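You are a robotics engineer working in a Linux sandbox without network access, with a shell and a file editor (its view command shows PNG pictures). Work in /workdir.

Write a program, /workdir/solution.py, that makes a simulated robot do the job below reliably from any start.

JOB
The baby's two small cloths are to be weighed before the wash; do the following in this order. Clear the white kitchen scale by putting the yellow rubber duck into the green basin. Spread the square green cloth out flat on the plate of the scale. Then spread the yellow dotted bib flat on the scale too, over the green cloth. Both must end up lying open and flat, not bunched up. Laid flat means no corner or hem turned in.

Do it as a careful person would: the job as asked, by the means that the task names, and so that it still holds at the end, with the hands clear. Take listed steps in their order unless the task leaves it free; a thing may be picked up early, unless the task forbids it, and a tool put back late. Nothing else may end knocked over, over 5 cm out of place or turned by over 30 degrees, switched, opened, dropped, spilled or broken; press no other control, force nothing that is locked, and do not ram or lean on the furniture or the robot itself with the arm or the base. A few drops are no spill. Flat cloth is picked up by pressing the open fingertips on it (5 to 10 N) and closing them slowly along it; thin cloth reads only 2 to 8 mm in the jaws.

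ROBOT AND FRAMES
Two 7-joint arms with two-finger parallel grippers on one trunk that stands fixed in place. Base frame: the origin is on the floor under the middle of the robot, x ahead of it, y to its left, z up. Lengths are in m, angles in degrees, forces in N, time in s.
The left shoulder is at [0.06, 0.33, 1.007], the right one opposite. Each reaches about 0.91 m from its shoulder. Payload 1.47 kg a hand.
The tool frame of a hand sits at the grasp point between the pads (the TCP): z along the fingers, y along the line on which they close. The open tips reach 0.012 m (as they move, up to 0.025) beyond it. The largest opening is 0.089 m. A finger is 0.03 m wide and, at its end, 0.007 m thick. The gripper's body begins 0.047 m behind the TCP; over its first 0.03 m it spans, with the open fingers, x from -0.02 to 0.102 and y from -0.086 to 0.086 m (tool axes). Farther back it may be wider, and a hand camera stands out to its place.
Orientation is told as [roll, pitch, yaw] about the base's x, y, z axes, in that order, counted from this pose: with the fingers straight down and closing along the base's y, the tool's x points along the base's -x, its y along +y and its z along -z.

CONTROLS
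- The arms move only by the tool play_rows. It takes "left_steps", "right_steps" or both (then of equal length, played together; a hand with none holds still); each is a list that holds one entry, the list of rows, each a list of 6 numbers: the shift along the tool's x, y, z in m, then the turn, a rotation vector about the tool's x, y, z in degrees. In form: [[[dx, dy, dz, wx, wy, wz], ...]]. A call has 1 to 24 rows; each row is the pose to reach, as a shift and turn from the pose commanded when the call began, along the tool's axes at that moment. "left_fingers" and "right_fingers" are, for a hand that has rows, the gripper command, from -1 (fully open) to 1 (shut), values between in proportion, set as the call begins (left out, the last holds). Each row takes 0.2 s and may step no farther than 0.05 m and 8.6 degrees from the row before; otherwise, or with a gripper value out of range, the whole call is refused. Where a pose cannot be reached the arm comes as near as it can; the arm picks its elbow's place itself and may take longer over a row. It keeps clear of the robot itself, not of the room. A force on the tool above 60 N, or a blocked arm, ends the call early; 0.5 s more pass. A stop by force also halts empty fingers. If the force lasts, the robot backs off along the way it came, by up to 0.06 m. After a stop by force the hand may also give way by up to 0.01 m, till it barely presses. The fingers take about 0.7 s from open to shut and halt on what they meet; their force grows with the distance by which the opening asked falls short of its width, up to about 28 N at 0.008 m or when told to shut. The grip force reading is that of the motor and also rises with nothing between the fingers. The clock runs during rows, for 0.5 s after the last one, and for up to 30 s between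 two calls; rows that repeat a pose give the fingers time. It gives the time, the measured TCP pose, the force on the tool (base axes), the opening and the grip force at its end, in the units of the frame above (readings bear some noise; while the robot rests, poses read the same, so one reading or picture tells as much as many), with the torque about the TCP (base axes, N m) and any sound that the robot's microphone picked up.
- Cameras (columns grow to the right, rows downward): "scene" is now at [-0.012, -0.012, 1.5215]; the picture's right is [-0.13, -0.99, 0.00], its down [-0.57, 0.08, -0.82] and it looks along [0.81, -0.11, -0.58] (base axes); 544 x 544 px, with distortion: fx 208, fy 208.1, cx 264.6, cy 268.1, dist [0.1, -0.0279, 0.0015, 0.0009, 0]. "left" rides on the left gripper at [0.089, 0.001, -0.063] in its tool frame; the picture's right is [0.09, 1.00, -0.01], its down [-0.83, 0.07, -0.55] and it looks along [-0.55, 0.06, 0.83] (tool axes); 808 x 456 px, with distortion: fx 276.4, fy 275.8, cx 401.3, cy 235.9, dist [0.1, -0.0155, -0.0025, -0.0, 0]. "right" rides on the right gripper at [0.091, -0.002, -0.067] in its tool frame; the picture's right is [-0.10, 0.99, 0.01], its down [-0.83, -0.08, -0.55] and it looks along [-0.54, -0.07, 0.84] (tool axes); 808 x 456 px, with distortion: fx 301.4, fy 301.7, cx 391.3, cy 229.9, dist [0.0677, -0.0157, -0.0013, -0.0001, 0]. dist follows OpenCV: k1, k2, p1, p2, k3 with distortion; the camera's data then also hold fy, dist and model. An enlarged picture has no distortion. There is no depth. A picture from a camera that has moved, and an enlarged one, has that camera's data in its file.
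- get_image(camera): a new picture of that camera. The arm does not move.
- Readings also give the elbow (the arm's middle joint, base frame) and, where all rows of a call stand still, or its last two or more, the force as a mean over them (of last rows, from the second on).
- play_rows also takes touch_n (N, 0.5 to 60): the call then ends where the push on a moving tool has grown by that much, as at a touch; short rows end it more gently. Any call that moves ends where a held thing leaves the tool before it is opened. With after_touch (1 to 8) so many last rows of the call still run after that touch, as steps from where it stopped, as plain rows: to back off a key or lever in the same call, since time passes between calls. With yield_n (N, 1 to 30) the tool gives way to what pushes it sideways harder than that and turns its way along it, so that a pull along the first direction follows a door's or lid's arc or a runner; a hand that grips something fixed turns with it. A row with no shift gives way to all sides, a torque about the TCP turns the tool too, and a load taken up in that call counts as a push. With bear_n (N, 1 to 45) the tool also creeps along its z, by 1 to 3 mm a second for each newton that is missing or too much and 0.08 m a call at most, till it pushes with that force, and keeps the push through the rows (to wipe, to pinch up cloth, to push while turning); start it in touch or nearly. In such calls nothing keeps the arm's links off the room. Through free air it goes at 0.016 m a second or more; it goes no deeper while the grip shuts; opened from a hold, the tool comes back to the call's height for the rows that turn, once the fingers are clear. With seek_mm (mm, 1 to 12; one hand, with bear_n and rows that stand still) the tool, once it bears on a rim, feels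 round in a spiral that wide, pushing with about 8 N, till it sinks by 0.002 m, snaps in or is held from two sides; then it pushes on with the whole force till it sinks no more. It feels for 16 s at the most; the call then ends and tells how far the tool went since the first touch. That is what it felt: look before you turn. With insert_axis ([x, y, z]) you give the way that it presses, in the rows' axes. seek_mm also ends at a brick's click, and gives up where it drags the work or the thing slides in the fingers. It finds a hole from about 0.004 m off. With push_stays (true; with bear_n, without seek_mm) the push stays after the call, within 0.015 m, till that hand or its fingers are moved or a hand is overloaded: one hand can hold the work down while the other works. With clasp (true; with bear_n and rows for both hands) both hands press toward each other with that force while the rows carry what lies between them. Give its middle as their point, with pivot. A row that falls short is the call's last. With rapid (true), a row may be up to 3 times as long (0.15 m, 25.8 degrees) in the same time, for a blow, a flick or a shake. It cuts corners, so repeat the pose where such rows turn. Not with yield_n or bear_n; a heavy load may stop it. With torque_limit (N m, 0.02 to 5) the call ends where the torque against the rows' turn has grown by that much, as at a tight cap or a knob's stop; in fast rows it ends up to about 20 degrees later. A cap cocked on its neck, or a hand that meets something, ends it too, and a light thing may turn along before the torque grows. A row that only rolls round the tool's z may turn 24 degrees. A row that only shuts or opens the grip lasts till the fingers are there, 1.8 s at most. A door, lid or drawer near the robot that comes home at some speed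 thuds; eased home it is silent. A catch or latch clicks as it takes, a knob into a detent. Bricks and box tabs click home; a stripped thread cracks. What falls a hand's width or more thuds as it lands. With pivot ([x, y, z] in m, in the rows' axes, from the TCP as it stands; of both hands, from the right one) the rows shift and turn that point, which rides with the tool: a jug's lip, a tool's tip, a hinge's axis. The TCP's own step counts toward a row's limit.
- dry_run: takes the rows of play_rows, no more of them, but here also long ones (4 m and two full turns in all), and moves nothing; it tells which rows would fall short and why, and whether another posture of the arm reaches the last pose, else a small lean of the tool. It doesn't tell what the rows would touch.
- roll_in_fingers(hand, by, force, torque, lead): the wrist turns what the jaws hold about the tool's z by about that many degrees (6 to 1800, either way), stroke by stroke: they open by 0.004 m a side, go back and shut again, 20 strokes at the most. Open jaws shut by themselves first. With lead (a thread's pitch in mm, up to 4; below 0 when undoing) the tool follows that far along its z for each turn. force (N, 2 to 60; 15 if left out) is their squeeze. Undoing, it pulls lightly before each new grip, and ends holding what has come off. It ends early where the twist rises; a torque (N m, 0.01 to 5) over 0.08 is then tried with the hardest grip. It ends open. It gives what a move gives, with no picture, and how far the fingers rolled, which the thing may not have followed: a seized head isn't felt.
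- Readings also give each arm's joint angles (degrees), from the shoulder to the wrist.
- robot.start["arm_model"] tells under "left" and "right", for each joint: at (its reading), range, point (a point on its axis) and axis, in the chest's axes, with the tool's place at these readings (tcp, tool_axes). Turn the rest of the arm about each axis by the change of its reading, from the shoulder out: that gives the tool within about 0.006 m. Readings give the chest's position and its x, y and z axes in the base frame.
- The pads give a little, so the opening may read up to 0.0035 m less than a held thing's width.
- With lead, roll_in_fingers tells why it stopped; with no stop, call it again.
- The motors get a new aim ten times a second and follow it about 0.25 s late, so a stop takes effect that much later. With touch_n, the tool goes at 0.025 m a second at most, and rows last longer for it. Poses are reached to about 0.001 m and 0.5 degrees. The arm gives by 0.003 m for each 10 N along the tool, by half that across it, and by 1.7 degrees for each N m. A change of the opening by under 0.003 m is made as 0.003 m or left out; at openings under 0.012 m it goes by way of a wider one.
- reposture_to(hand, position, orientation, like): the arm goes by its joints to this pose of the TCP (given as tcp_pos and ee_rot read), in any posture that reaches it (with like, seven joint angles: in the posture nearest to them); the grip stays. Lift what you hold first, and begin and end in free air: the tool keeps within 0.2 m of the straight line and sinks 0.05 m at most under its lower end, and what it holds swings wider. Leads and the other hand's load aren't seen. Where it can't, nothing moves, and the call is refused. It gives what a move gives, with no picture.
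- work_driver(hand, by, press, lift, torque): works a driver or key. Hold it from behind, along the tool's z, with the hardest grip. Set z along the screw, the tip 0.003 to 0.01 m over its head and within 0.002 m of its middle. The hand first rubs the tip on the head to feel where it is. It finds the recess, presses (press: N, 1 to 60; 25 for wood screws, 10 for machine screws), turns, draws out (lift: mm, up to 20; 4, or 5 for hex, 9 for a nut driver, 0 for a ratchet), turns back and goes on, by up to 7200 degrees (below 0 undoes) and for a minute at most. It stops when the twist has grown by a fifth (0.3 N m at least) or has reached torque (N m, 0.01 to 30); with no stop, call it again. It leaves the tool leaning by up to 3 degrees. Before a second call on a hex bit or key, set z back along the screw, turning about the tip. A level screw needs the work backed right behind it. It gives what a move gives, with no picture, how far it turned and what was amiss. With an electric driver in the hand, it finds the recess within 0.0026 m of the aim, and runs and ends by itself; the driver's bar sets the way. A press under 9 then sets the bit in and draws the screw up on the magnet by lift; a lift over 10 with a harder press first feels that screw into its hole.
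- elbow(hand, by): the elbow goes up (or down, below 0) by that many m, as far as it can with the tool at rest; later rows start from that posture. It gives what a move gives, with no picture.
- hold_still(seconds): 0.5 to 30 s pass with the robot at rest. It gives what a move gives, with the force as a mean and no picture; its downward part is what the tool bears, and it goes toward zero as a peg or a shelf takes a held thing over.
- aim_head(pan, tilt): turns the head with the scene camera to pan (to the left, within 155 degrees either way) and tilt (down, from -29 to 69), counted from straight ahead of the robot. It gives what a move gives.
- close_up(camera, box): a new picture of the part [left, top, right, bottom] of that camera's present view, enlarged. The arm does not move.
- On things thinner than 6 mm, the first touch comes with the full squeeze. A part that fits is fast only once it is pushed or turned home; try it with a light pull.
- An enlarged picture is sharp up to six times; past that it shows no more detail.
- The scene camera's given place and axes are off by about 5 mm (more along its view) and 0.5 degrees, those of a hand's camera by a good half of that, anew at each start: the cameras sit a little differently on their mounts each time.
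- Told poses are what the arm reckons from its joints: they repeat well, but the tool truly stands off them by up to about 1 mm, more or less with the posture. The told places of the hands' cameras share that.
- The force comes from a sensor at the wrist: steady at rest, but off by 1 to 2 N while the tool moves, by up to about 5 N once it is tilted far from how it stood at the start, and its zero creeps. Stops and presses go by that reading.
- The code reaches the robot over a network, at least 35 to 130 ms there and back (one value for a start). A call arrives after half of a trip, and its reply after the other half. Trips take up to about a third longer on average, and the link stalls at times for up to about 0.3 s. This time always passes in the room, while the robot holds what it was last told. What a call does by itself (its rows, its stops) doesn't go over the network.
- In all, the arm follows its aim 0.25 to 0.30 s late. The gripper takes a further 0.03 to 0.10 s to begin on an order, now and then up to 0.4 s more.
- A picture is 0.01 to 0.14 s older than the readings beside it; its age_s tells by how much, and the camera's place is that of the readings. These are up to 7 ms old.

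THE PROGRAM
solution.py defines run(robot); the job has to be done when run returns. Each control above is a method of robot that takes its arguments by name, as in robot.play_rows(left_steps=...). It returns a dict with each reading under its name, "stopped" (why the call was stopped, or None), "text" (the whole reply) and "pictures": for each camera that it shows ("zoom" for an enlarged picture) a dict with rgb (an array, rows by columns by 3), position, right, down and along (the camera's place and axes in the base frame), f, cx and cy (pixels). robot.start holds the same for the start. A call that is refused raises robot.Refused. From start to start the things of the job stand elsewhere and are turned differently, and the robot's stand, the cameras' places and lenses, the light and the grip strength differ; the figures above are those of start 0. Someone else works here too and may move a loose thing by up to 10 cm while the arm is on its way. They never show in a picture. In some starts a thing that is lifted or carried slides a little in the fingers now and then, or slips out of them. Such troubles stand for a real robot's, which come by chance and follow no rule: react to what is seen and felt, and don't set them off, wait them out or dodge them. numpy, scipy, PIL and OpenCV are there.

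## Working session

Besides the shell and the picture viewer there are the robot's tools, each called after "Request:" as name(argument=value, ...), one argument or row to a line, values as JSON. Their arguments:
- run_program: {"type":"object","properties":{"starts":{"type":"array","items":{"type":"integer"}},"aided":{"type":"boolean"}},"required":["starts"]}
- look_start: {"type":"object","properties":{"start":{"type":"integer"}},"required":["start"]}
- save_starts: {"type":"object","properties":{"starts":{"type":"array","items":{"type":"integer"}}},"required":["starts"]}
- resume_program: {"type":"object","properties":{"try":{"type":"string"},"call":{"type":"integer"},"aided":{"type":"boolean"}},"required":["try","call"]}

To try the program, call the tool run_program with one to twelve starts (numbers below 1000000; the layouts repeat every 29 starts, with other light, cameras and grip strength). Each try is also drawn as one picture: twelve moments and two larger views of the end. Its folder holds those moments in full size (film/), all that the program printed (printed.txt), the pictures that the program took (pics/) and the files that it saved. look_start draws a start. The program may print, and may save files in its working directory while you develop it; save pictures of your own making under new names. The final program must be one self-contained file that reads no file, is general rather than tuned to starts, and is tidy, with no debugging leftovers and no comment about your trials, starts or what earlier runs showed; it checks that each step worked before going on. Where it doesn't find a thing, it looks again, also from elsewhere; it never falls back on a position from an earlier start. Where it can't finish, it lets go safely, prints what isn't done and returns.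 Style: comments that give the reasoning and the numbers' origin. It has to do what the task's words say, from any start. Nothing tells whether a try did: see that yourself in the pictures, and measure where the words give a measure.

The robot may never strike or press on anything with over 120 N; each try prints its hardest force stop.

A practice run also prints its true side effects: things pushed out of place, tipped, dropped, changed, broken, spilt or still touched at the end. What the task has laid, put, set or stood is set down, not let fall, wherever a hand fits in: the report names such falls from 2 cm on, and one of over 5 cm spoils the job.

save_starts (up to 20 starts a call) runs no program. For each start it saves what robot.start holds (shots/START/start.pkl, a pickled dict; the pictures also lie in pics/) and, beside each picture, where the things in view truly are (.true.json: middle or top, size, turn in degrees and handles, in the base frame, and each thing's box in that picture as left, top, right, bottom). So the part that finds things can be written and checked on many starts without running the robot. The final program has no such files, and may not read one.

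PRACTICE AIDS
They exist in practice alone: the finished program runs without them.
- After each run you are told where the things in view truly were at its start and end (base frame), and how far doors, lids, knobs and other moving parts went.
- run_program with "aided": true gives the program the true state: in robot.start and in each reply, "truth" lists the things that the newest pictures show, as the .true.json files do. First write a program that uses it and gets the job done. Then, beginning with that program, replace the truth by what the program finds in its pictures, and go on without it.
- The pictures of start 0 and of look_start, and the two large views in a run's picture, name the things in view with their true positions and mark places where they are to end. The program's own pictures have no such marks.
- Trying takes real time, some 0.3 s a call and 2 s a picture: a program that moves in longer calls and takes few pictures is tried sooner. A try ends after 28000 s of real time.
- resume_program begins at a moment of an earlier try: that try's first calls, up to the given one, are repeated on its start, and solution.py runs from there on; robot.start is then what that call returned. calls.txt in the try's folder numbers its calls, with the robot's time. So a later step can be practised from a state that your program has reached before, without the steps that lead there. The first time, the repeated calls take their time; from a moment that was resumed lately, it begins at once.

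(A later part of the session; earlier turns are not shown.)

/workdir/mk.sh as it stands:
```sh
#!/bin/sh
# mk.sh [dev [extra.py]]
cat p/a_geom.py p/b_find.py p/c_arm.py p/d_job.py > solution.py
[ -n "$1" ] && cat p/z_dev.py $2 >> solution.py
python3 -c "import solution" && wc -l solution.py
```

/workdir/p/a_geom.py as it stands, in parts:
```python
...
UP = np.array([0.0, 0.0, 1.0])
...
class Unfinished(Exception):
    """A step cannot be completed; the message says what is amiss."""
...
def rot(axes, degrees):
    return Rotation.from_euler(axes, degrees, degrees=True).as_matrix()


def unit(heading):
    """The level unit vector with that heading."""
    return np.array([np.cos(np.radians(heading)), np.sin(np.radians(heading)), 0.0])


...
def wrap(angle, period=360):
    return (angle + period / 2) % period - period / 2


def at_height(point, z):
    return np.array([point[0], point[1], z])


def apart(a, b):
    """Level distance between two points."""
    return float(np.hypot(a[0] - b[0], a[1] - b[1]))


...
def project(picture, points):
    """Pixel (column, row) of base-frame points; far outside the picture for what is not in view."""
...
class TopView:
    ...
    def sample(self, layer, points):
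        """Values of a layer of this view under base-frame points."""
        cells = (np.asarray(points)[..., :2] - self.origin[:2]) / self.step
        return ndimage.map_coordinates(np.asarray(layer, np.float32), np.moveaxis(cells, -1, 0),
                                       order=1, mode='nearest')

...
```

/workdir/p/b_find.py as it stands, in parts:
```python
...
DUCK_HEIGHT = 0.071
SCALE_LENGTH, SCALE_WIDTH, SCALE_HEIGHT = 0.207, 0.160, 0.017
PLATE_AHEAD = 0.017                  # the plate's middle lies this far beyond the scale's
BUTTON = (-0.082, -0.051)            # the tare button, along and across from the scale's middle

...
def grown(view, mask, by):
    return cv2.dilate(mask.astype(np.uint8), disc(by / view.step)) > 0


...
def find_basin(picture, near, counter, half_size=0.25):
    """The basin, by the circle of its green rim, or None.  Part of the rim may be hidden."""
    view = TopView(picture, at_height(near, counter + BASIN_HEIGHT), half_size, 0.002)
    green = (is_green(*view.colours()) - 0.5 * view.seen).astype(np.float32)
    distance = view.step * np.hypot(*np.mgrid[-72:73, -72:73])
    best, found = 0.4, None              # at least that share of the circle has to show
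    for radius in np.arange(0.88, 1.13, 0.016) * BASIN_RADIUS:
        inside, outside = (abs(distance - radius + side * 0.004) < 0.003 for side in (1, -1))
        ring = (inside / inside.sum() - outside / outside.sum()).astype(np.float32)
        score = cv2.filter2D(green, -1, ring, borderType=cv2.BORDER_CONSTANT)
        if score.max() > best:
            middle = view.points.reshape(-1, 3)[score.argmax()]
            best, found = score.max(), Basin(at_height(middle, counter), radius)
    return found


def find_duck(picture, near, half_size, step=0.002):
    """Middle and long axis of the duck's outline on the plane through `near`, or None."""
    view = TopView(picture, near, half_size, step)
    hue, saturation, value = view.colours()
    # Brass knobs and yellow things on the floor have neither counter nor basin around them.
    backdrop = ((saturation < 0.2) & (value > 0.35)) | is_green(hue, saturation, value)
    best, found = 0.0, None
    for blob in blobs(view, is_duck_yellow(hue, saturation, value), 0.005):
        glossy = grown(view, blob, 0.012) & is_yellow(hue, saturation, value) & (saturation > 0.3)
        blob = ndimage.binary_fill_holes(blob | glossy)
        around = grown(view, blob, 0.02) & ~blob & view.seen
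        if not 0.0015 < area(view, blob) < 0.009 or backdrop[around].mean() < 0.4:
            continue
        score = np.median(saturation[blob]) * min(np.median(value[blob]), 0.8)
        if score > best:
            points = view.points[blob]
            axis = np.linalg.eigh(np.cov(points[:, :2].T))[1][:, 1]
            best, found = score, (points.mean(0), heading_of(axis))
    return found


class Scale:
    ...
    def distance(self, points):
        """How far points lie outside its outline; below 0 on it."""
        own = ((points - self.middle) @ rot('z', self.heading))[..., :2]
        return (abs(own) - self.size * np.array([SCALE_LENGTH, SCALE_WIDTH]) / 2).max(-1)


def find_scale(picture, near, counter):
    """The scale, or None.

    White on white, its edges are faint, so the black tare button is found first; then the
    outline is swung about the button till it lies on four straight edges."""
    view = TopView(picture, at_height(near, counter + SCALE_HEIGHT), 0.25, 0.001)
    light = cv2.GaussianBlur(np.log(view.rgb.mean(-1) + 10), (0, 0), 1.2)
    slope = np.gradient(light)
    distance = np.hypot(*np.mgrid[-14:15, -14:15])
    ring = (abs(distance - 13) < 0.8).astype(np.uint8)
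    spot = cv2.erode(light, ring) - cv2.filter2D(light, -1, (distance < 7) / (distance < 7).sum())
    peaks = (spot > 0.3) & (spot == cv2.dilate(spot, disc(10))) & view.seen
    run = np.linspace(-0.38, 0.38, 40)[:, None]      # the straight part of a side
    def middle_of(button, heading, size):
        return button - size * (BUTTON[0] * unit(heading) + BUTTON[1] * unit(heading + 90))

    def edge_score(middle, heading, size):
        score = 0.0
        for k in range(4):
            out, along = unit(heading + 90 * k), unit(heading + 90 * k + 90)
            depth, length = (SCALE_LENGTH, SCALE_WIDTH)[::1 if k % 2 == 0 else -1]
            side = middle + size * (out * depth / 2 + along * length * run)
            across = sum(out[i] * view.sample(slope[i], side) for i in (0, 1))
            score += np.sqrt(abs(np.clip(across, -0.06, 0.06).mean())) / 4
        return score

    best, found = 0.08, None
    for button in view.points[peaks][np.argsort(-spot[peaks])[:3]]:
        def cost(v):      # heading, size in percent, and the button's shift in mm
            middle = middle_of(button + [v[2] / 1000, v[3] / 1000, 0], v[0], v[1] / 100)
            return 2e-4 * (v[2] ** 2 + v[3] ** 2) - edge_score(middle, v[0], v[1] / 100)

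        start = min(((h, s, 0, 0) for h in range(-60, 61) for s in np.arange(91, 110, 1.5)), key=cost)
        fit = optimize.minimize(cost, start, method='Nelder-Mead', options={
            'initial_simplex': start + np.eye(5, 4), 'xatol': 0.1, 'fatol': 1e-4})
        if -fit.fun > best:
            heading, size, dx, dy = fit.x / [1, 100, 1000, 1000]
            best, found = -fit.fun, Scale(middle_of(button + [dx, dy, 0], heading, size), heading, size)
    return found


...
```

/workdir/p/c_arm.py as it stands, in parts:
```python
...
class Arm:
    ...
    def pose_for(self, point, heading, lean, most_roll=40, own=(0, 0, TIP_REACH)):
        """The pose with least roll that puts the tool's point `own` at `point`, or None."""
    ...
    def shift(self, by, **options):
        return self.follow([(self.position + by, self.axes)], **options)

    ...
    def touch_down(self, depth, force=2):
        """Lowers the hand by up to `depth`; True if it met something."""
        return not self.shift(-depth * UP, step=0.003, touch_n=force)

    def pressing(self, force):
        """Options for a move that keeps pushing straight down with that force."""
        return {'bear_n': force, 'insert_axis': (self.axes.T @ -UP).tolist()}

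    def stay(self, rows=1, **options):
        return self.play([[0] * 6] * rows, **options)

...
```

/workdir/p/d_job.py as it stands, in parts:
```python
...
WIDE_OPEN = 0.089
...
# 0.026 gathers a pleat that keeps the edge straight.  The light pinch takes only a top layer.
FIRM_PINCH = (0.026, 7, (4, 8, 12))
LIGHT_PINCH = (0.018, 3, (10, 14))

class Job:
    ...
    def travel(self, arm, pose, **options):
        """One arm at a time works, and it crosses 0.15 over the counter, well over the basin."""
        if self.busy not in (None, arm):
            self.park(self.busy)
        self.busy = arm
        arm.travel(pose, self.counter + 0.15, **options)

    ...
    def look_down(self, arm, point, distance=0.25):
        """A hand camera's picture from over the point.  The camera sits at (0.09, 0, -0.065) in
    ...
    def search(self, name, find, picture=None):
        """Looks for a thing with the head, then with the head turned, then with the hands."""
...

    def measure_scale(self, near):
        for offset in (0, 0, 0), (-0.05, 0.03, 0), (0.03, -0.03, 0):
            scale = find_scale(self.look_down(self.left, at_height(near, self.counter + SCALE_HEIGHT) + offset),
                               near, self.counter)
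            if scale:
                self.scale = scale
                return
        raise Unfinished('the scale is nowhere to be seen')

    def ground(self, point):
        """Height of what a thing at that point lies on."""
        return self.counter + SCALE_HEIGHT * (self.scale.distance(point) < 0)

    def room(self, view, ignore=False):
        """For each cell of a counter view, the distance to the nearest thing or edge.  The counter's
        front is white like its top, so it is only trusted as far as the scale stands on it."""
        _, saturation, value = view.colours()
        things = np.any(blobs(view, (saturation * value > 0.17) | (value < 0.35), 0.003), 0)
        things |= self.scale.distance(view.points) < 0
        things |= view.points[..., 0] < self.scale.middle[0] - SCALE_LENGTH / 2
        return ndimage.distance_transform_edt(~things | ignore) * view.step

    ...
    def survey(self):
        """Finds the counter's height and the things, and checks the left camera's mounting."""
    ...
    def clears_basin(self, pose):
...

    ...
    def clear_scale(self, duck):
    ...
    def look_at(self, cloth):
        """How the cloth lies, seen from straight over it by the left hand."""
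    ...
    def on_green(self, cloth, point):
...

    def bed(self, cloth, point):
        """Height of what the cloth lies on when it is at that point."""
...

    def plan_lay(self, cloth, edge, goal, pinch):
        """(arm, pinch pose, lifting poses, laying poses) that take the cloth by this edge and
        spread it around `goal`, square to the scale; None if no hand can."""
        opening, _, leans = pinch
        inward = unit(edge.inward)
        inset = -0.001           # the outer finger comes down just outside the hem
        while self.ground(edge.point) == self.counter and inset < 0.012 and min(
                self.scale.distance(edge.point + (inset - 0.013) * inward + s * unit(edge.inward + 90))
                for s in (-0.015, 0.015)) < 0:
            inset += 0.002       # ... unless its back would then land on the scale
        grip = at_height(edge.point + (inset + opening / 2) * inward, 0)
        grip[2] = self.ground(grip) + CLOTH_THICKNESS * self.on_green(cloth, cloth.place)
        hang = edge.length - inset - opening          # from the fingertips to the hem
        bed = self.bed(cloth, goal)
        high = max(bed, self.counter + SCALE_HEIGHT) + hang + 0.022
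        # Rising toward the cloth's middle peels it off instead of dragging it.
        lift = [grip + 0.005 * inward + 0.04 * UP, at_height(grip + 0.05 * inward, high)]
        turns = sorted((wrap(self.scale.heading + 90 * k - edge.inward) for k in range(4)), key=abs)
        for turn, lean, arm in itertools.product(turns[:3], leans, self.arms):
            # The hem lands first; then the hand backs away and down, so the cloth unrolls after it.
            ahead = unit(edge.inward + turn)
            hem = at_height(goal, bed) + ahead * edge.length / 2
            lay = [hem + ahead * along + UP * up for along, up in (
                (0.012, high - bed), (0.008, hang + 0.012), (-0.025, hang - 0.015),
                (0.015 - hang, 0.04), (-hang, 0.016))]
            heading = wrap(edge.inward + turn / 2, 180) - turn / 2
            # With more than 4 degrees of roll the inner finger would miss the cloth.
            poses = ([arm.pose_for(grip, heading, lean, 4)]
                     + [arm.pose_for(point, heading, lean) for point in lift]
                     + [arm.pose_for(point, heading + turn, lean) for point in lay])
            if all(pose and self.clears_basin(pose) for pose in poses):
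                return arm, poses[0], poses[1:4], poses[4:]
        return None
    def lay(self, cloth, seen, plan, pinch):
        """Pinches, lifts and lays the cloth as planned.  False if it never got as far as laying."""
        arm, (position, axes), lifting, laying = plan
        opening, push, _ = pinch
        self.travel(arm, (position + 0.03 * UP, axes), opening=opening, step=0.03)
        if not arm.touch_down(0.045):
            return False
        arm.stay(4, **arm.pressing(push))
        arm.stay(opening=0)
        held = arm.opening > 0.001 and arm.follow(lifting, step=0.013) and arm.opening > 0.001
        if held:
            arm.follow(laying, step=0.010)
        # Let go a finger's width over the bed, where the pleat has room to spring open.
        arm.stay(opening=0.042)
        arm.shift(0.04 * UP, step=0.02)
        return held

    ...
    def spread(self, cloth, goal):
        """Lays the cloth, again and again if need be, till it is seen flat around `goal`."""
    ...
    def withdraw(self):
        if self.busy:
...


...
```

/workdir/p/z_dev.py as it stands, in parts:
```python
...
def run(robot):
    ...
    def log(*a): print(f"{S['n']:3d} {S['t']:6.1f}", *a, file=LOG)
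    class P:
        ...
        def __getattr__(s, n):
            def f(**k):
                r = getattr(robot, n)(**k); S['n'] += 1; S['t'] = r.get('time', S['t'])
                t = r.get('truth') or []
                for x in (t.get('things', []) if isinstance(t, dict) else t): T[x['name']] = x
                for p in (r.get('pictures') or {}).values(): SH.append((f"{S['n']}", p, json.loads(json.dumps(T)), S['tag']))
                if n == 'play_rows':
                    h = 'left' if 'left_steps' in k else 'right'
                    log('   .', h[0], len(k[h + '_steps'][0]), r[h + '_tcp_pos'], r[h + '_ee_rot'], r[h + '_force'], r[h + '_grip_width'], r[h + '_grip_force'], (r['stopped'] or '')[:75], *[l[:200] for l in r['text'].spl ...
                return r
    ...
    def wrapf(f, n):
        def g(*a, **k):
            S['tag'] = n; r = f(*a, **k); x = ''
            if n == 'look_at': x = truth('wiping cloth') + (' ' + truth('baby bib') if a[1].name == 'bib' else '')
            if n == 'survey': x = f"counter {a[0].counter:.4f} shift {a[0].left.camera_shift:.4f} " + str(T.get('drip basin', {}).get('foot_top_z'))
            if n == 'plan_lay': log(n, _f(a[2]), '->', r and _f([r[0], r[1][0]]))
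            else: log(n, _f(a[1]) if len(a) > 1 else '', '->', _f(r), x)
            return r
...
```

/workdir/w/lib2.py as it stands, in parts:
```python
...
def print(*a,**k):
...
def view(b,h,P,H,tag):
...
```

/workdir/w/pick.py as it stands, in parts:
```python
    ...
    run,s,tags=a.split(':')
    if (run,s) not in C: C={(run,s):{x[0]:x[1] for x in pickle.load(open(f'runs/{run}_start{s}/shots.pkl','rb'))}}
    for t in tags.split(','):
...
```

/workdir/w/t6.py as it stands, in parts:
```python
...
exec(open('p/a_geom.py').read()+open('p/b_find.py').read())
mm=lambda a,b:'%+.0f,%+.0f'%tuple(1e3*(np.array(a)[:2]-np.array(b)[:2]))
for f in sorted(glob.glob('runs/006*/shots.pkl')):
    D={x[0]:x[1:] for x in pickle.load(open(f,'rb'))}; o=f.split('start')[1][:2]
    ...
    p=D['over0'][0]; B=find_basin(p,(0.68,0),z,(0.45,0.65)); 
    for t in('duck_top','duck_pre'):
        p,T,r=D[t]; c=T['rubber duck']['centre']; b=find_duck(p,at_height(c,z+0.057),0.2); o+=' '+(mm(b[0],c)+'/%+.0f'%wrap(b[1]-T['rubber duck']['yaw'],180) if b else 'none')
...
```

Request:
run_program(
  starts=[14,9,3,10],
  aided=true,
)

```text
start 14: the program ran to its end; ended at 186 s after 86 calls; force stops 0; side effects: none; picture: runs/011_start14/film.png
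truly, at the start (base frame, m): rubber duck middle [0.675, 0.02, 0.835], turned -90.0 degrees; drip basin middle [0.654, -0.231, 0.829], turned -78.0 degrees; wiping cloth middle [0.846, -0.028, 0.784], its own corners [[0.792, 0.052, 0.784], [0.769, -0.079, 0.784], [0.898, -0.106, 0.786], [0.922, 0.024, 0.784]], 100% lying open; kitchen scale pan top [0.675, 0.02, 0.799], turned -90.0 degrees; baby bib middle [0.866, 0.135, 0.784], its own corners [[0.808, 0.193, 0.784], [0.803, 0.09, 0.784], [0.928, 0.078, 0.784], [0.932, 0.181, 0.784]], 100% lying open; kitchen scale tare button middle [0.574, -0.032, 0.8], slid to -0.0 (shut 0.0, open 0.002)
truly, at the end (base frame, m): rubber duck middle [0.65, -0.225, 0.821], turned -89.0 degrees; drip basin middle [0.654, -0.231, 0.829], turned -78.0 degrees; wiping cloth middle [0.675, 0.019, 0.802], its own corners [[0.605, 0.086, 0.801], [0.61, -0.047, 0.802], [0.742, -0.047, 0.804], [0.737, 0.086, 0.801]], 100% lying open; kitchen scale pan top [0.675, 0.02, 0.799], turned -90.0 degrees; baby bib middle [0.67, 0.023, 0.808], its own corners [[0.603, 0.07, 0.807], [0.616, -0.03, 0.808], [0.74, -0.024, 0.808], [0.727, 0.078, 0.807]], 100% lying open
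truly, parts that move: kitchen scale tare button slides from 0 (shut) to 2 (open) mm: -0 at the start, -0 to -0 on the way, -0 at the end; roller heater switch turns from 0 (shut) to 18 (open) degrees: -0 at the start, -0 to -0 on the way, -0 at the end; baby clothes washer timer turns from 0 (shut) to 270 (open) degrees: 0 at the start, 0 to 0 on the way, 0 at the end; baby clothes washer lid turns from 0 (shut) to 100 (open) degrees: -0 at the start, -0 to -0 on the way, -0 at the end; top right drawer unit drawer slides from 0 (shut) to 478 (open) mm: 0 at the start, 0 to 0 on the way, 0 at the end; second right drawer unit drawer slides from 0 (shut) to 478 (open) mm: 0 at the start, 0 to 0 on the way, 0 at the end; ultrasonic cleaner start button slides from 0 (shut) to 4 (open) mm: -0 at the start, -0 to -0 on the way, -0 at the end; ultrasonic cleaner lid turns from 0 (shut) to 100 (open) degrees: -0 at the start, -0 to -0 on the way, -0 at the end
Done.

start 9: the program ran to its end; ended at 295 s after 129 calls; force stops 0; side effects: none; picture: runs/011_start9/film.png
truly, at the start (base frame, m): rubber duck middle [0.599, -0.046, 0.803], turned -77.0 degrees; drip basin middle [0.597, -0.302, 0.798], turned -106.0 degrees; wiping cloth middle [0.792, -0.048, 0.754], its own corners [[0.732, 0.024, 0.754], [0.723, -0.105, 0.755], [0.85, -0.118, 0.756], [0.859, 0.01, 0.754]], 100% lying open; kitchen scale pan top [0.599, -0.046, 0.768], turned -77.0 degrees; baby bib middle [0.794, 0.111, 0.754], its own corners [[0.732, 0.16, 0.754], [0.738, 0.061, 0.754], [0.859, 0.063, 0.754], [0.853, 0.162, 0.754]], 100% lying open; kitchen scale tare button middle [0.517, -0.118, 0.769], slid to -0.0 (shut 0.0, open 0.002); kitchen scale middle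 [0.583, -0.05, 0.76], turned -77.0 degrees
truly, at the end (base frame, m): rubber duck middle [0.597, -0.298, 0.79], turned -77.0 degrees; drip basin middle [0.597, -0.302, 0.798], turned -106.0 degrees; wiping cloth middle [0.579, -0.032, 0.772], its own corners [[0.497, 0.01, 0.771], [0.591, -0.061, 0.77], [0.653, -0.081, 0.771], [0.616, 0.042, 0.771]], 87% lying open; kitchen scale pan top [0.599, -0.046, 0.768], turned -77.0 degrees; baby bib middle [0.601, -0.057, 0.777], its own corners [[0.54, -0.016, 0.777], [0.552, -0.102, 0.772], [0.664, -0.098, 0.771], [0.652, -0.009, 0.773]], 95% lying open; kitchen scale tare button middle [0.517, -0.118, 0.769], slid to -0.0 (shut 0.0, open 0.002); baby clothes washer timer middle [0.774, -0.344, 0.789], turned to 0.0 degrees (shut 0.0, open 270.0)
truly, parts that move: kitchen scale tare button slides from 0 (shut) to 2 (open) mm: -0 at the start, -0 to -0 on the way, -0 at the end; baby clothes washer timer turns from 0 (shut) to 270 (open) degrees: 0 at the start, 0 to 0 on the way, 0 at the end; roller heater switch turns from 0 (shut) to 18 (open) degrees: -0 at the start, -0 to -0 on the way, -0 at the end; baby clothes washer lid turns from 0 (shut) to 100 (open) degrees: -0 at the start, -0 to -0 on the way, -0 at the end; top right drawer unit drawer slides from 0 (shut) to 462 (open) mm: 0 at the start, 0 to 0 on the way, 0 at the end; second right drawer unit drawer slides from 0 (shut) to 462 (open) mm: 0 at the start, 0 to 0 on the way, 0 at the end; third right drawer unit drawer slides from 0 (shut) to 462 (open) mm: 0 at the start, 0 to 0 on the way, 0 at the end; ultrasonic cleaner start button slides from 0 (shut) to 4 (open) mm: -0 at the start, -0 to -0 on the way, -0 at the end
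Stopped: the bib does not come to lie flat.
Not done: spread the bib over the green cloth.

start 3: the program ran to its end; ended at 148 s after 78 calls; force stops 0; side effects: none; picture: runs/011_start3/film.png
truly, at the start (base frame, m): rubber duck middle [0.504, -0.004, 0.801], turned -74.0 degrees; drip basin middle [0.502, -0.23, 0.796], turned 11.0 degrees; wiping cloth middle [0.684, 0.01, 0.753], its own corners [[0.618, 0.075, 0.753], [0.621, -0.052, 0.753], [0.747, -0.053, 0.755], [0.744, 0.073, 0.753]], 100% lying open; kitchen scale pan top [0.504, -0.004, 0.767], turned -74.0 degrees; baby bib middle [0.671, 0.167, 0.753], its own corners [[0.605, 0.21, 0.753], [0.621, 0.112, 0.753], [0.74, 0.125, 0.753], [0.724, 0.222, 0.753]], 100% lying open; kitchen scale tare button middle [0.426, -0.08, 0.768], slid to -0.0 (shut 0.0, open 0.002); kitchen scale middle [0.488, -0.008, 0.758], turned -74.0 degrees
truly, at the end (base frame, m): rubber duck middle [0.499, -0.221, 0.789], turned -75.0 degrees; drip basin middle [0.502, -0.23, 0.796], turned 11.0 degrees; wiping cloth middle [0.511, -0.002, 0.77], its own corners [[0.432, 0.046, 0.769], [0.463, -0.077, 0.77], [0.586, -0.048, 0.772], [0.555, 0.073, 0.771]], 100% lying open; kitchen scale pan top [0.504, -0.004, 0.767], turned -74.0 degrees; baby bib middle [0.49, 0.003, 0.775], its own corners [[0.433, 0.054, 0.775], [0.433, -0.044, 0.771], [0.551, -0.041, 0.774], [0.549, 0.051, 0.774]], 100% lying open; teething ring middle [0.618, 0.405, 0.756]; folded glasses middle [0.633, 0.536, 0.769], turned -84.0 degrees; heated roller middle [0.695, 0.338, 0.778], turned -84.0 degrees; baby clothes washer timer middle [0.693, -0.284, 0.787], turned to 0.0 degrees (shut 0.0, open 270.0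); ultrasonic cleaner start button middle [0.714, 0.502, 0.78], slid to -0.0 (shut 0.0, open 0.004); heated roller middle [0.701, 0.274, 0.778], turned -84.0 degrees; kitchen scale tare button middle [0.426, -0.08, 0.768], slid to -0.0 (shut 0.0, open 0.002); measuring jug middle [0.604, 0.737, 0.817], turned -84.0 degrees; ultrasonic cleaner lid middle [0.781, 0.579, 0.86], turned to -0.0 degrees (shut 0.0, open 100.0); heated roller middle [0.793, 0.353, 0.829], turned -84.0 degrees
truly, parts that move: kitchen scale tare button slides from 0 (shut) to 2 (open) mm: -0 at the start, -0 to -0 on the way, -0 at the end; ultrasonic cleaner start button slides from 0 (shut) to 4 (open) mm: -0 at the start, -0 to -0 on the way, -0 at the end; ultrasonic cleaner lid turns from 0 (shut) to 100 (open) degrees: -0 at the start, -0 to -0 on the way, -0 at the end; baby clothes washer timer turns from 0 (shut) to 270 (open) degrees: 0 at the start, 0 to 0 on the way, 0 at the end; roller heater switch turns from 0 (shut) to 18 (open) degrees: -0 at the start, -0 to -0 on the way, -0 at the end; baby clothes washer lid turns from 0 (shut) to 100 (open) degrees: -0 at the start, -0 to -0 on the way, -0 at the end; top right drawer unit drawer slides from 0 (shut) to 457 (open) mm: 0 at the start, 0 to 0 on the way, 0 at the end; second right drawer unit drawer slides from 0 (shut) to 457 (open) mm: 0 at the start, 0 to 0 on the way, 0 at the end
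Done.

start 10: the program ran to its end; ended at 260 s after 125 calls; force stops 0; side effects: none; picture: runs/011_start10/film.png
truly, at the start (base frame, m): rubber duck middle [0.482, 0.062, 0.819], turned -66.0 degrees; drip basin middle [0.521, -0.191, 0.813], turned -75.0 degrees; wiping cloth middle [0.669, 0.068, 0.769], its own corners [[0.601, 0.135, 0.769], [0.603, 0.005, 0.769], [0.733, 0.003, 0.771], [0.731, 0.133, 0.769]], 100% lying open; kitchen scale pan top [0.482, 0.062, 0.783], turned -66.0 degrees; baby bib middle [0.656, 0.229, 0.769], its own corners [[0.589, 0.274, 0.769], [0.604, 0.174, 0.769], [0.726, 0.186, 0.769], [0.711, 0.286, 0.769]], 100% lying open; kitchen scale middle [0.466, 0.056, 0.774], turned -66.0 degrees; kitchen scale tare button middle [0.413, -0.025, 0.784], slid to -0.0 (shut 0.0, open 0.002); heated roller middle [0.672, 0.325, 0.794], turned -93.0 degrees
truly, at the end (base frame, m): rubber duck middle [0.519, -0.183, 0.805], turned -63.0 degrees; drip basin middle [0.521, -0.191, 0.813], turned -75.0 degrees; wiping cloth middle [0.493, 0.083, 0.79], its own corners [[0.451, 0.13, 0.786], [0.457, 0.015, 0.787], [0.521, 0.039, 0.785], [0.485, 0.132, 0.787]], 62% lying open; kitchen scale pan top [0.482, 0.062, 0.783], turned -66.0 degrees; baby bib middle [0.525, 0.064, 0.793], its own corners [[0.482, 0.085, 0.799], [0.493, 0.0, 0.786], [0.596, 0.041, 0.775], [0.551, 0.129, 0.783]], 91% lying open; teething ring middle [0.603, 0.473, 0.772]; heated roller middle [0.681, 0.405, 0.794], turned -85.0 degrees; heated roller middle [0.672, 0.325, 0.794], turned -93.0 degrees; folded glasses middle [0.619, 0.608, 0.785], turned -85.0 degrees; baby clothes washer timer middle [0.676, -0.232, 0.804],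 turned to 0.0 degrees (shut 0.0, open 270.0); ultrasonic cleaner start button middle [0.702, 0.573, 0.796], slid to -0.0 (shut 0.0, open 0.004); heated roller middle [0.782, 0.419, 0.846], turned -85.0 degrees; heated roller middle [0.789, 0.348, 0.846], turned -85.0 degrees
truly, parts that move: kitchen scale tare button slides from 0 (shut) to 2 (open) mm: -0 at the start, -0 to -0 on the way, -0 at the end; ultrasonic cleaner start button slides from 0 (shut) to 4 (open) mm: -0 at the start, -0 to -0 on the way, -0 at the end; baby clothes washer timer turns from 0 (shut) to 270 (open) degrees: 0 at the start, 0 to 0 on the way, 0 at the end; roller heater switch turns from 0 (shut) to 18 (open) degrees: -0 at the start, -0 to -0 on the way, -0 at the end; baby clothes washer lid turns from 0 (shut) to 100 (open) degrees: -0 at the start, -0 to -0 on the way, -0 at the end; top right drawer unit drawer slides from 0 (shut) to 468 (open) mm: 0 at the start, 0 to 0 on the way, 0 at the end; second right drawer unit drawer slides from 0 (shut) to 468 (open) mm: 0 at the start, 0 to 0 on the way, 0 at the end
Stopped: the bib does not come to lie flat.
Not done: spread the bib over the green cloth.
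```

```bash
cd /workdir && cat > w/lg.py <<'E'
import sys,glob,re
# lg.py run [starts] : one compact line per cloth look
for f in sorted(glob.glob(f'runs/{sys.argv[1]}_*/log.txt')):
    s=f.split('start')[1].split('/')[0]
    if len(sys.argv)>2 and s not in sys.argv[2].split(','): continue
    o=s+':'; ws=[]; n=0
    for l in open(f):
        p=l.split()
        if len(p)<3: continue
        if p[2]=='.': m=re.search(r'\] ([\d.]+) ([\d.]+)',l); ws.append(float(m[1]))
        elif p[2]=='survey': m=re.search(r'counter (\S+) shift (\S+) \[?([\d.]*)',l); o+=f' dz{1e3*(float(m[1])-float(m[3] or m[1])):+.0f}'
        elif p[2]=='take_duck': o+=' D' if p[-1]!='None' else ' d-'
        elif p[2]=='put_duck_in_basin' and p[-1]=='False': o+='slip'
        elif p[2]=='slide_nearer': o+=' slide'
        elif p[2]=='plan_lay' and p[-1]!='None': ws=[]; plan=l.split('-> (')[1][0]+'%.0f'%float(l.split('],')[1].split(',')[0])
        elif p[2]=='lay': o+=f" <{plan} w{min(ws)*1e3:.1f}>"
        elif p[2]=='look_at':
            t=re.findall(r'open (\S+) top (\S+) e (\S+)',l); g=re.search(r'worst (\d+)',l)[1]
            if t and float(t[-1][1])<-5 and t[-1][0]=='1.0': o+=f' {p[3][0].upper()}'
            else: o+=f" #{p[0]}{p[3][0]}:g{g}"+(f"/{t[-1][0]}/t{t[-1][1]}/{t[-1][2]}"+(f"(G{t[0][0]})" if len(t)>1 and t[0][0]!='1.0' else '') if t else '')
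        elif p[2] in('smooth','green_undisturbed','hangs_open'): o+=f' {p[2][:6]}={p[-1][0]}'
        if 'out of reach' in l: o+=' REACH'
        if 'Traceback' in l: o+=' CRASH'
    print(o)
E
python3 w/lg.py 011; cat > w/pk.py <<'E'
import sys,pickle,cv2,numpy as np
# pk.py cols W run:start:n1,n2  (or tag name, with optional slice tag/2/6)
cols,W=int(sys.argv[1]),int(sys.argv[2]); ims=[]
for a in sys.argv[3:]:
    run,s,tags=a.split(':'); L=pickle.load(open(f'runs/{run}_start{s}/shots.pkl','rb'))
    for t in tags.split(','):
        t,*sl=t.split('/')
        for x in [x for x in L if t in(x[0],x[3])][slice(*map(int,sl)) if sl else slice(None)]:
            i=x[1]['rgb'][...,::-1]
            if i.shape[1]==808: i=i[40:300,275:535] if x[3]=='look_at' else i[:,176:632]
            i=cv2.resize(i,(W,W),interpolation=cv2.INTER_AREA)
            cv2.putText(i,f'{s} #{x[0]}',(3,12),0,0.42,(0,0,0),3);cv2.putText(i,f'{s} #{x[0]}',(3,12),0,0.42,(0,255,255),1); ims.append(i)
ims+=[ims[0]*0]*(-len(ims)%cols)
cv2.imwrite('w/o.png',np.vstack([np.hstack(ims[k:k+cols]) for k in range(0,len(ims),cols)]))
E
python3 w/pk.py 6 200 011:9:look_at/2/8 011:10:look_at/2/8 011:3:look_at/2/8; grep -A12 "look_at bib" runs/011_start10/log.txt | head -13 | cut -c1-170
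```

```text
10: dz+2 D G <l0 w3.6> #45g:g2/1.0/t7/18,-1 B <l7 w4.0> #58b:g33/0.75/t31/23,-8 <l-176 w2.4> #70b:g49/0.65/t33/4,20 <l-22 w0.0> #78b:g51/0.65/t32/8,18 <l-20 w0.0> #86b:g60/0.65/t32/15,12 <l-95 w3.6> #96b:g42/0.77/t37/13,-3 <l-16 w2.0> #106b:g68/0.73/t25/43,5 <l-101 w4.8> #116b:g49/0.71/t27/31,9(G0.61) <l-75 w2.4>
14: dz+3 D G B slide G slide G <l-12 w4.0> #72g:g2/1.0/t7/-1,-1 B <l-5 w4.0> #85b:g4/1.0/t13/-4,3
3: dz+2 d- D G REACH <l0 w5.5> #54g:g2/1.0/t7/-5,-3 B <l7 w3.7> #67b:g11/0.99/t21/-2,-1 <l-155 w2.3> #77b:g8/1.0/t12/-10,12
9: dz+3 D G <r-5 w8.1> #47g:g5/1.0/t8/-3,3 B <l2 w3.5> #60b:g12/1.0/t17/0,2 <l104 w4.3> #70b:g21/0.99/t21/-0,4(G0.84) <l-77 w3.5> #80b:g36/0.82/t28/6,-7(G0.86) <l34 w2.0> #90b:g53/0.75/t24/17,-3(G0.86) <l-97 w2.3> #100b:g44/0.78/t28/25,-18(G0.86) <l46 w2.3> #110b:g12/0.97/t19/10,4(G0.86) <r95 w0.0> #120b:g12/0.97/t19/12,16(G0.87) <l6 w3.5>
 47   79.0 look_at bib -> mid [0.658 0.230 0.770] worst 1 edges 7:0.1 97:0.1 -173:0.3 -83:0.2 TRUE wipi open 1.0 top 7 e 18,-1 TRUE baby open 1.0 top -13 e 229,82
 47   79.0 plan_lay ([0.586 0.221 0.770],7,0.1446,6.099e-05) -> (left,[0.597 0.224 0.792])
 48   81.8    . l 8 [0.5975, 0.2247, 0.8226] [0.0, 4.3, 97.1] [-0.2, 0.1, 0.1] 0.026 0.1 
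 49   84.8    . l 16 [0.5977, 0.2245, 0.7949] [-0.1, 4.2, 97.0] [-0.6, 0.0, 1.6] 0.026 0.0 stopped in row 12 (left hand): the force on the tool changed by as much as 
 50   86.2    . l 4 [0.5989, 0.2242, 0.7937] [-0.4, 4.3, 97.0] [-0.6, 0.4, 5.7] 0.026 0.3 
 51   91.8    . l 1 [0.5995, 0.2247, 0.794] [-0.3, 4.2, 97.0] [0.7, 0.2, 6.0] 0.0076 2.7 
 52   97.2    . l 24 [0.5989, 0.1168, 0.9513] [0.1, 3.7, 92.4] [-0.1, 0.2, 0.3] 0.004 22.8 
 53   99.5    . l 4 [0.5811, 0.0731, 0.9514] [0.1, 3.8, 90.7] [-0.4, 0.1, 0.1] 0.004 22.1 
 54  104.1    . l 20 [0.4507, 0.071, 0.8299] [0.1, 4.2, 90.8] [0.0, 0.1, 0.1] 0.004 22.1 
 55  105.3    . l 1 [0.4503, 0.071, 0.8308] [0.1, 4.2, 90.8] [-0.3, 0.0, 0.0] 0.042 0.2 
 56  106.5    . l 3 [0.4502, 0.071, 0.8703] [0.0, 4.3, 90.8] [-0.2, -0.1, 0.0] 0.042 0.0 
 56  106.5 lay bib -> True 
 57  108.2    . l 5 [0.4993, 0.1298, 0.9502] [0.1, 21.0, 89.6] [-0.7, 0.0, -0.2] 0.0884 0.0 
```

View /workdir/w/o.png

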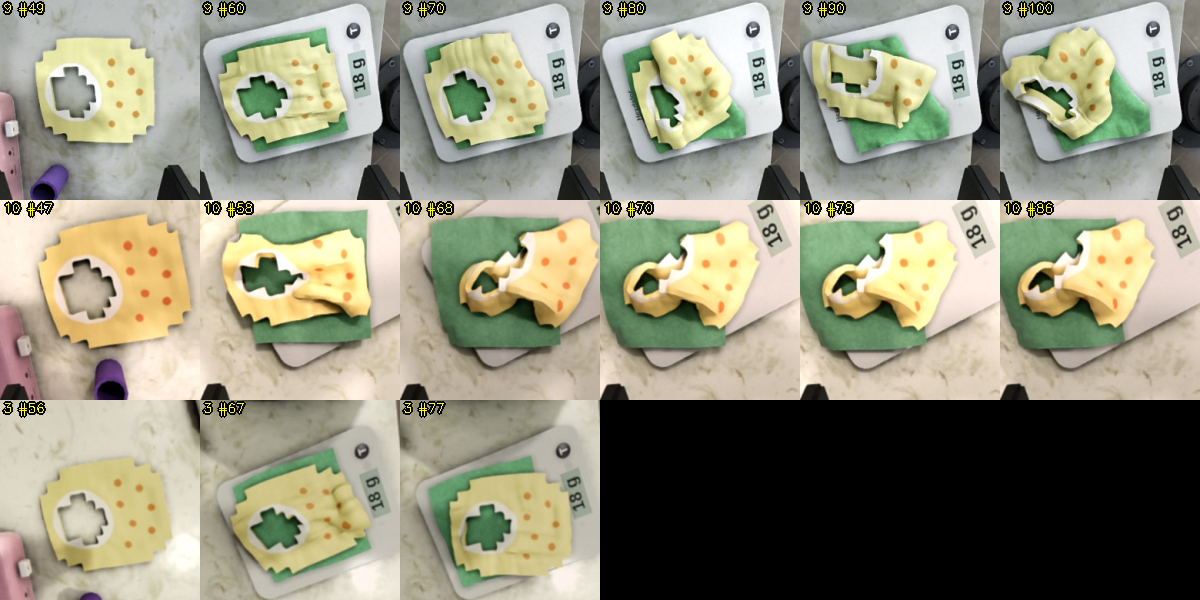

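```bash
cd /workdir && grep -h "find_scale" runs/011_*/log.txt | cut -c1-100; grep -h "out of reach" -B1 runs/011_start3/log.txt | cut -c1-330; python3 - <<'E'
import glob,json
R=[]
for f in sorted(glob.glob('runs/007_*/log.txt')):
    for l in open(f):
        if l.startswith('REC'):
            r=json.loads(l[4:]); r['s']=f.split('start')[1].split('/')[0]; R.append(r)
print(R[3].keys())
for r in sorted([r for r in R if r['tag'][:2]=='on'],key=lambda r:(r['w'],r['ins'])):
    print(f"{r['s']:>2} {r['tag']} l{r['lean']:.0f} w{r['w']*1e3:.0f} i{r['ins']*1e3:.0f} r{r['rel']*1e3:.0f}|{r['w1']*1e3:.1f}|{r['open']} t{r['top']*1e3:.0f}",end=' ;; ')
E
```

```text
 10   12.0 find_scale [0.483 0.057 0.818] -> ([0.465 0.057 0.785],23.7,0.9817,[0.480 0.064 0.785]) 
 33   48.3 find_scale [0.480 0.064 0.785] -> ([0.481 0.070 0.785],0.7228,1.06,[0.499 0.070 0.785]) 
 10   13.1 find_scale [0.680 0.020 0.830] -> ([0.660 0.019 0.797],-0.2398,1.007,[0.677 0.019 0.797])
 33   53.1 find_scale [0.677 0.019 0.797] -> ([0.658 0.018 0.801],-0.4344,0.9959,[0.675 0.018 0.801]
 10   12.7 find_scale [0.507 -0.002 0.804] -> ([0.493 -0.010 0.771],16.71,0.9503,[0.509 -0.005 0.771
 41   64.1 find_scale [0.509 -0.005 0.771] -> ([0.489 -0.009 0.769],16.65,0.9553,[0.505 -0.005 0.769
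 10   13.1 find_scale [0.601 -0.048 0.794] -> ([0.580 -0.050 0.761],14.44,0.9776,[0.596 -0.046 0.761
 33   51.7 find_scale [0.596 -0.046 0.761] -> ([0.584 -0.049 0.771],13.76,0.9475,[0.599 -0.046 0.771
 47   79.6    . l 1 [0.633, 0.012, 0.7776] [-0.6, 4.0, 90.5] [1.0, 0.1, 6.2] 0.006 5.4 
 48   82.5    . l 20 [0.6694, 0.0138, 0.895] [0.3, 3.9, 90.3] [-0.3, 0.6, -0.7] 0.006 5.2  left hand out of reach, approached as far as the arm can: row 11 (row 11: joint 1 at its end (1 is at the shoulder); short by 0.013 m and 0.0 degrees)
dict_keys(['lean', 'w', 'ins', 'rel', 'F', 'tag', 'w0', 'gf', 'w1', 'hang', 'w2', 'open', 'top', 'c', 'a', 'L', 'e', 'green', 's'])
 3 on4 l12 w16 i3 r10|3.7|1.0 t7 ;; 16 on0 l6 w16 i6 r4|4.0|1.0 t6 ;; 16 on4 l0 w21 i-4 r16|3.2|1.0 t7 ;;  2 on2 l0 w21 i-2 r4|3.6|1.0 t2 ;;  7 on2 l0 w21 i-2 r4|4.0|1.0 t8 ;;  8 on0 l0 w21 i0 r10|4.1|1.0 t18 ;;  3 on0 l0 w21 i1 r4|3.2|1.0 t12 ;; 18 on0 l12 w21 i3 r16|4.2|1.0 t11 ;;  1 on0 l12 w21 i6 r4|3.1|0.75 t40 ;; 18 on2 l0 w21 i7 r16|2.7|1.0 t7 ;;  2 on0 l0 w26 i-6 r10|5.0|1.0 t8 ;;  7 on0 l0 w26 i-6 r10|3.6|1.0 t9 ;;  2 on6 l0 w26 i-5 r10|6.3|1.0 t10 ;;  7 on6 l0 w26 i-5 r10|5.9|1.0 t10 ;; 16 on2 l0 w26 i-4 r16|5.0|1.0 t6 ;;  3 on6 l12 w26 i-2 r4|3.7|0.98 t15 ;; 16 on6 l0 w26 i-0 r10|6.5|1.0 t7 ;; 19 on2 l12 w26 i-0 r10|5.1|1.0 t9 ;;  3 on2 l6 w26 i0 r10|3.7|1.0 t9 ;; 18 on4 l6 w26 i3 r16|5.7|1.0 t19 ;; 19 on0 l0 w26 i5 r4|3.8|0.97 t16 ;;  2 on4 l6 w26 i5 r16|6.9|1.0 t15 ;;  7 on4 l6 w26 i5 r16|4.3|1.0 t10 ;; 
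```

```bash
cd /workdir && cat > w/t8.py <<'E'
import pickle,glob,sys,time
exec(open('p/a_geom.py').read()+open('p/b_find.py').read())
ims=[]
for f in sorted(glob.glob('runs/011*/shots.pkl')):
    x=[x for x in pickle.load(open(f,'rb')) if x[3]=='find_duck' and x[1]['rgb'].shape[1]==808][-1]; p,T=x[1:3]; pan=T['kitchen scale pan']; a=pan['yaw']+90; k=T['rubber duck']['size'][0]/0.081
    c=np.array(pan['top'])-0.017*unit(a); al,ac=np.mgrid[140:-140:-1,120:-120:-1]*0.001*k
    P=c+al[...,None]*unit(a)+ac[...,None]*unit(a+90); i=cv2.remap(p['rgb'],project(p,P).astype(np.float32),None,1); ims.append(i[...,::-1])
    g=i.mean(-1); m=(g<0.85*np.median(g[190:200,90:150]))&(al<-0.05)&(al>-0.1*k)&(ac>-0.04)&(ac<0.06)
    print(x[0],k,al[m].min()/k,al[m].max()/k,ac[m].min()/k,ac[m].max()/k)
cv2.imwrite('w/o.png',np.hstack(ims))
E
python3 w/t8.py
```

```text
33 1.0123456790123457 -0.089 -0.05 -0.025 0.059000000000000004
33 1.0246913580246915 -0.099 -0.063 -0.029 0.058
41 0.9876543209876543 -0.099 -0.066 -0.029 0.06
33 1.0 -0.09 -0.069 -0.027 0.026000000000000002
```

View /workdir/w/o.png

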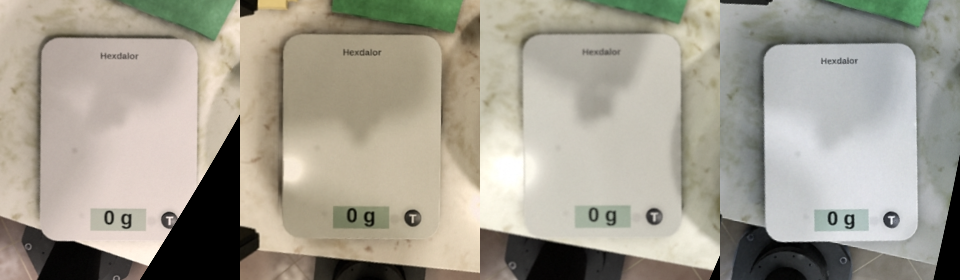

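```bash
cd /workdir && python3 - <<'E'
s=open('p/b_find.py').read()
s=s.replace("0.207, 0.160, 0.017","0.204, 0.158, 0.017").replace("BUTTON = (-0.082, -0.051)            # the tare button, along and across from the scale's middle","BUTTON = (-0.080, -0.052)            # the tare button, along and across from the scale's middle\nDISPLAY = (0.021, 0.055)             # its size; it lies beside the button, on the middle line")
a=s.index("    def edge_score"); b=s.index("        start = min(((h")
s=s[:a]+'''    def edge_score(middle, heading, sides):
        score = 0.0
        for k in range(4):
            out, along = unit(heading + 90 * k), unit(heading + 90 * k + 90)
            side = middle + out * sides[k % 2] / 2 + along * sides[1 - k % 2] * run
            across = sum(out[i] * view.sample(slope[i], side) for i in (0, 1))
            score += np.sqrt(abs(np.clip(across, -0.06, 0.06).mean())) / 4     # faint ones count too
        return score

    best, found = 0.22, None
    for button in view.points[peaks][np.argsort(-spot[peaks])[:3]]:
        def cost(v):      # heading, size in percent, and the button's shift in mm
            heading, size = v[0], v[1] / 100
            middle = middle_of(button + [v[2] / 1000, v[3] / 1000, 0], heading, size)
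            return (4e-4 * (v[2] ** 2 + v[3] ** 2)
                    - edge_score(middle, heading, size * np.array([SCALE_LENGTH, SCALE_WIDTH]))
                    - edge_score(middle + size * BUTTON[0] * unit(heading), heading, size * np.array(DISPLAY)))

'''+s[b:]
s=s.replace("for h in range(-60, 61) for s in np.arange(91, 110, 1.5))","for h in range(-45, 56) for s in np.arange(91, 110, 1.5))").replace("outline is swung about the button till it lies on four straight edges.","outlines of the body and the display are swung about it till they lie on straight edges.")
open('p/b_find.py','w').write(s)
s=open('p/d_job.py').read()
a=s.index("    def measure_scale"); b=s.index("    def ground(")
s=s[:a]+'''    def measure_scale(self, near):
        """From 0.31 up and somewhat short of the plate, the picture takes in all of the scale."""
        for offset in (-0.03, -0.01, 0), (-0.05, -0.07, 0), (-0.03, 0.06, 0):
            point = at_height(near, self.counter + SCALE_HEIGHT) + offset
            scale = find_scale(self.look_down(self.left, point, 0.31), point, self.counter)
            if scale:
                self.scale = scale
                return
        raise Unfinished('the scale is nowhere to be seen')

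'''+s[b:]
s=s.replace('''the distance to the nearest thing or edge.  The counter's
        front is white like its top, so it is only trusted as far as the scale stands on it."""''','''the distance to the nearest thing or edge."""''')
s=s.replace('''        things |= self.scale.distance(view.points) < 0
        things |= view.points[..., 0] < self.scale.middle[0] - SCALE_LENGTH / 2
''','''        # The counter's white front passes for 0.06 more top; the scale stands near the real edge.
        ahead = view.points[..., 0] - self.scale.middle[0]
        things |= grown(view, things & (ahead < -0.08), 0.06) | (ahead < -SCALE_LENGTH / 2)
        things |= self.scale.distance(view.points) < 0
''')
s=s.replace("FIRM_PINCH = (0.026, 7, (4, 8, 12))\nLIGHT_PINCH = (0.018, 3, (10, 14))","FIRM_PINCH = (0.026, 7, (0, 4, 8, 12), -0.001, None, 0.016)\nLIGHT_PINCH = (0.018, 3, (10, 14), -0.001, None, 0.016)")
s=s.replace("opening, _, leans = pinch","opening, _, leans, inset, tow, release = pinch").replace("        inset = -0.001           # the outer finger comes down just outside the hem\n","").replace("opening, push, _ = pinch","opening, push = pinch[:2]")
s=s.replace("""        # Rising toward""","""        if tow:
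            high = self.counter + tow
            way = [(0.025, high - bed), (0.015 - hang + 1.3 * (high - bed - 0.04), high - bed)]
        else:
            way = [(0.012, high - bed), (0.008, hang + 0.012), (-0.025, hang - 0.015)]
        way += [(0.015 - hang, 0.04), (-hang, release)]
        # Rising toward""").replace("at_height(grip + 0.05 * inward, high)]","at_height(grip + min(0.05, 0.7 * (high - grip[2] - 0.04)) * inward, high)]").replace("""for along, up in (
                (0.012, high - bed), (0.008, hang + 0.012), (-0.025, hang - 0.015),
                (0.015 - hang, 0.04), (-hang, 0.016))]""","for along, up in way]")
open('p/d_job.py','w').write(s)
s=open('p/z_dev.py').read()
s=s.replace("r[h + '_grip_force'], (","r[h + '_grip_force'], [round(x) for x in r[h + '_joint angles']], (")
open('p/z_dev.py','w').write(s)
E
cat > w/t9.py <<'E'
import pickle,glob,sys,time
src=open('p/a_geom.py').read()+open('p/b_find.py').read().replace("    return found\n\n\ndef camera_shift","    return found,best\n\n\ndef camera_shift").replace("best, found = 0.22","best, found = 0.0"); exec(src)
mm=lambda a,b:'%+.0f,%+.0f'%tuple(1e3*(np.array(a)[:2]-np.array(b)[:2]))
for f in sorted(glob.glob('runs/006*/shots.pkl'))+['runs/011_start10/shots.pkl']:
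    D={x[0]:x[1:] for x in pickle.load(open(f,'rb'))}
    for t in('duck_top','scale','33'):
        if t not in D: continue
        p,T,r=D[t]; z=T['drip basin']['foot_top_z'][0]; c=np.array(T['kitchen scale pan']['top']); b,s=find_scale(p,c,z); print(mm(b.plate,c)+'/%+.0f:%.2f'%(wrap(b.heading-T['kitchen scale pan']['yaw']-90),s),end=' ')
E
python3 w/t9.py
cat > w/x1.py <<'E'
def experiment(robot, log, T):
    import os
    j = Job(robot); rng = np.random.default_rng(int.from_bytes(os.urandom(4), 'little')); ch = lambda *a: a[rng.integers(len(a))]
    j.clear_scale(j.survey()); j.measure_scale(j.scale.plate); u = unit(j.scale.heading)
    j.look_at(j.bib); home = j.bib.place - [0.02, 0.02, 0]
    j.spread(j.green, j.scale.plate + 0.005 * u); goal = j.scale.plate - 0.005 * u; arm = j.left
    def rec(tag, v, seen, **k):
        b, g = T['baby bib'], T['wiping cloth']; pan = T['kitchen scale pan']['top']
        e = lambda t: [round(1e3 * x) for x in ((np.mean(t['own_corners'], 0) - pan) @ rot('z', j.scale.heading))[:2]]
        log('REC', json.dumps(dict(tag=tag, v=v, gap=round(seen.worst_gap * 1e3), open=b['lies_open'], top=round(1e3 * (b['top_z'] - j.bed(j.bib, j.bib.place))), e=e(b), G=g['lies_open'], Ge=e(g), **k)))
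    def move(seen, to, v, tag):
        edge = seen.edges[0]; plan = j.plan_lay(j.bib, edge, to, v)
        if plan is None: raise Unfinished('no plan')
        if j.lay(j.bib, seen, plan, v): j.bib.place = to
        seen = j.look_at(j.bib); rec(tag, v, seen); return seen
    def smooth(seen, kind, F):
        k = int(np.argmax([e.gap for e in seen.edges])); e = seen.edges[k]; h = wrap(e.inward, 180); z = j.bed(j.bib, j.bib.place)
        if kind == 'stroke': p, w = e.point + 0.012 * unit(e.inward), 0.004
        elif k % 2: p, w = seen.centroid - 0.03 * unit(seen.edges[0].inward), 0.05
        else: p, w = e.point + 0.034 * unit(e.inward), 0.05
        pose = next((q for q in (arm.pose_for(at_height(p, z), h, l, 3) for l in (0, 4, 8, 12, 18, 24)) if q and j.clears_basin(q)), None)
        if pose is None: return seen
        j.travel(arm, (pose[0] + 0.035 * UP, pose[1]), opening=w); arm.touch_down(0.05, 1.5); arm.stay(2, **arm.pressing(F))
        if kind == 'stroke': arm.shift(-unit(e.inward) * min(0.025, seen.worst_gap), step=0.004, **arm.pressing(F))
        else: arm.stay(5, opening=WIDE_OPEN, **arm.pressing(F))
        arm.shift(0.04 * UP, step=0.015); seen = j.look_at(j.bib); rec(kind, [k, F], seen); return seen
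    seen = j.look_at(j.bib)
    try:
        for n in range(4):
            v = (ch(0.026, 0.034), 7, ch((0, 4), (4,)), ch(-0.005, -0.001), ch(0.072, 0.095, None), ch(0.016, 0.021))
            seen = move(seen, goal, v, f'on{n}')
            for kind in rng.permutation(['stroke', 'spreader']):
                if seen.worst_gap > 0.008 and j.on_green(j.bib, j.bib.place): seen = smooth(seen, str(kind), ch(2, 4))
            if n == 3 or T['wiping cloth']['lies_open'] < 0.97: break
            if j.on_green(j.bib, j.bib.place): seen = move(seen, home, (ch(0.016, 0.02), 3, ch((0, 4, 8, 12), (12,)), -0.002, 0.075, 0.012), f'off{n}')
            if apart(T['wiping cloth']['centre'], goal) > 0.03 or T['wiping cloth']['lies_open'] < 0.97 or seen.worst_gap > 0.015: break
    except Unfinished as e: log('UNF', e)
    j.withdraw()
E
./mk.sh dev w/x1.py
```

```text
+0,+1/-0:0.40 -1,-4/-0:0.45 +1,-2/+0:0.39 -1,+2/-0:0.39 +3,-2/-1:0.45 +5,-1/+0:0.48 -1,+3/+0:0.46 +3,-3/+0:0.47 -2,+3/+1:0.39 -1,+4/+1:0.41 -5,-3/-1:0.40 +2,-2/-1:0.44 -3,-2/+0:0.41 -0,-1/-0:0.46 -2,-3/-0:0.40 +2,-1/-0:0.46 -0,-2/+0:0.40 +2,+0/-0:0.42 -4,-0/-0:0.46 +0,-3/-1:0.46 +1,+2/+1:0.43 -1,-1/+0:0.46 -1,+4/+0:0.45 -2,-1/+1:0.46 -30,+58/+10:0.22 1022 solution.py
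```

```bash
cd /workdir && sed -i 's/best, found = 0.22, None/best, found = 0.3, None              # eight sharp edges would score 0.49/' p/b_find.py && sed -i 's/edge = seen.edges\[0\]; plan/edge = seen.edges[0]; plan/' w/x1.py && ./mk.sh dev w/x1.py
```

```text
1022 solution.py
```

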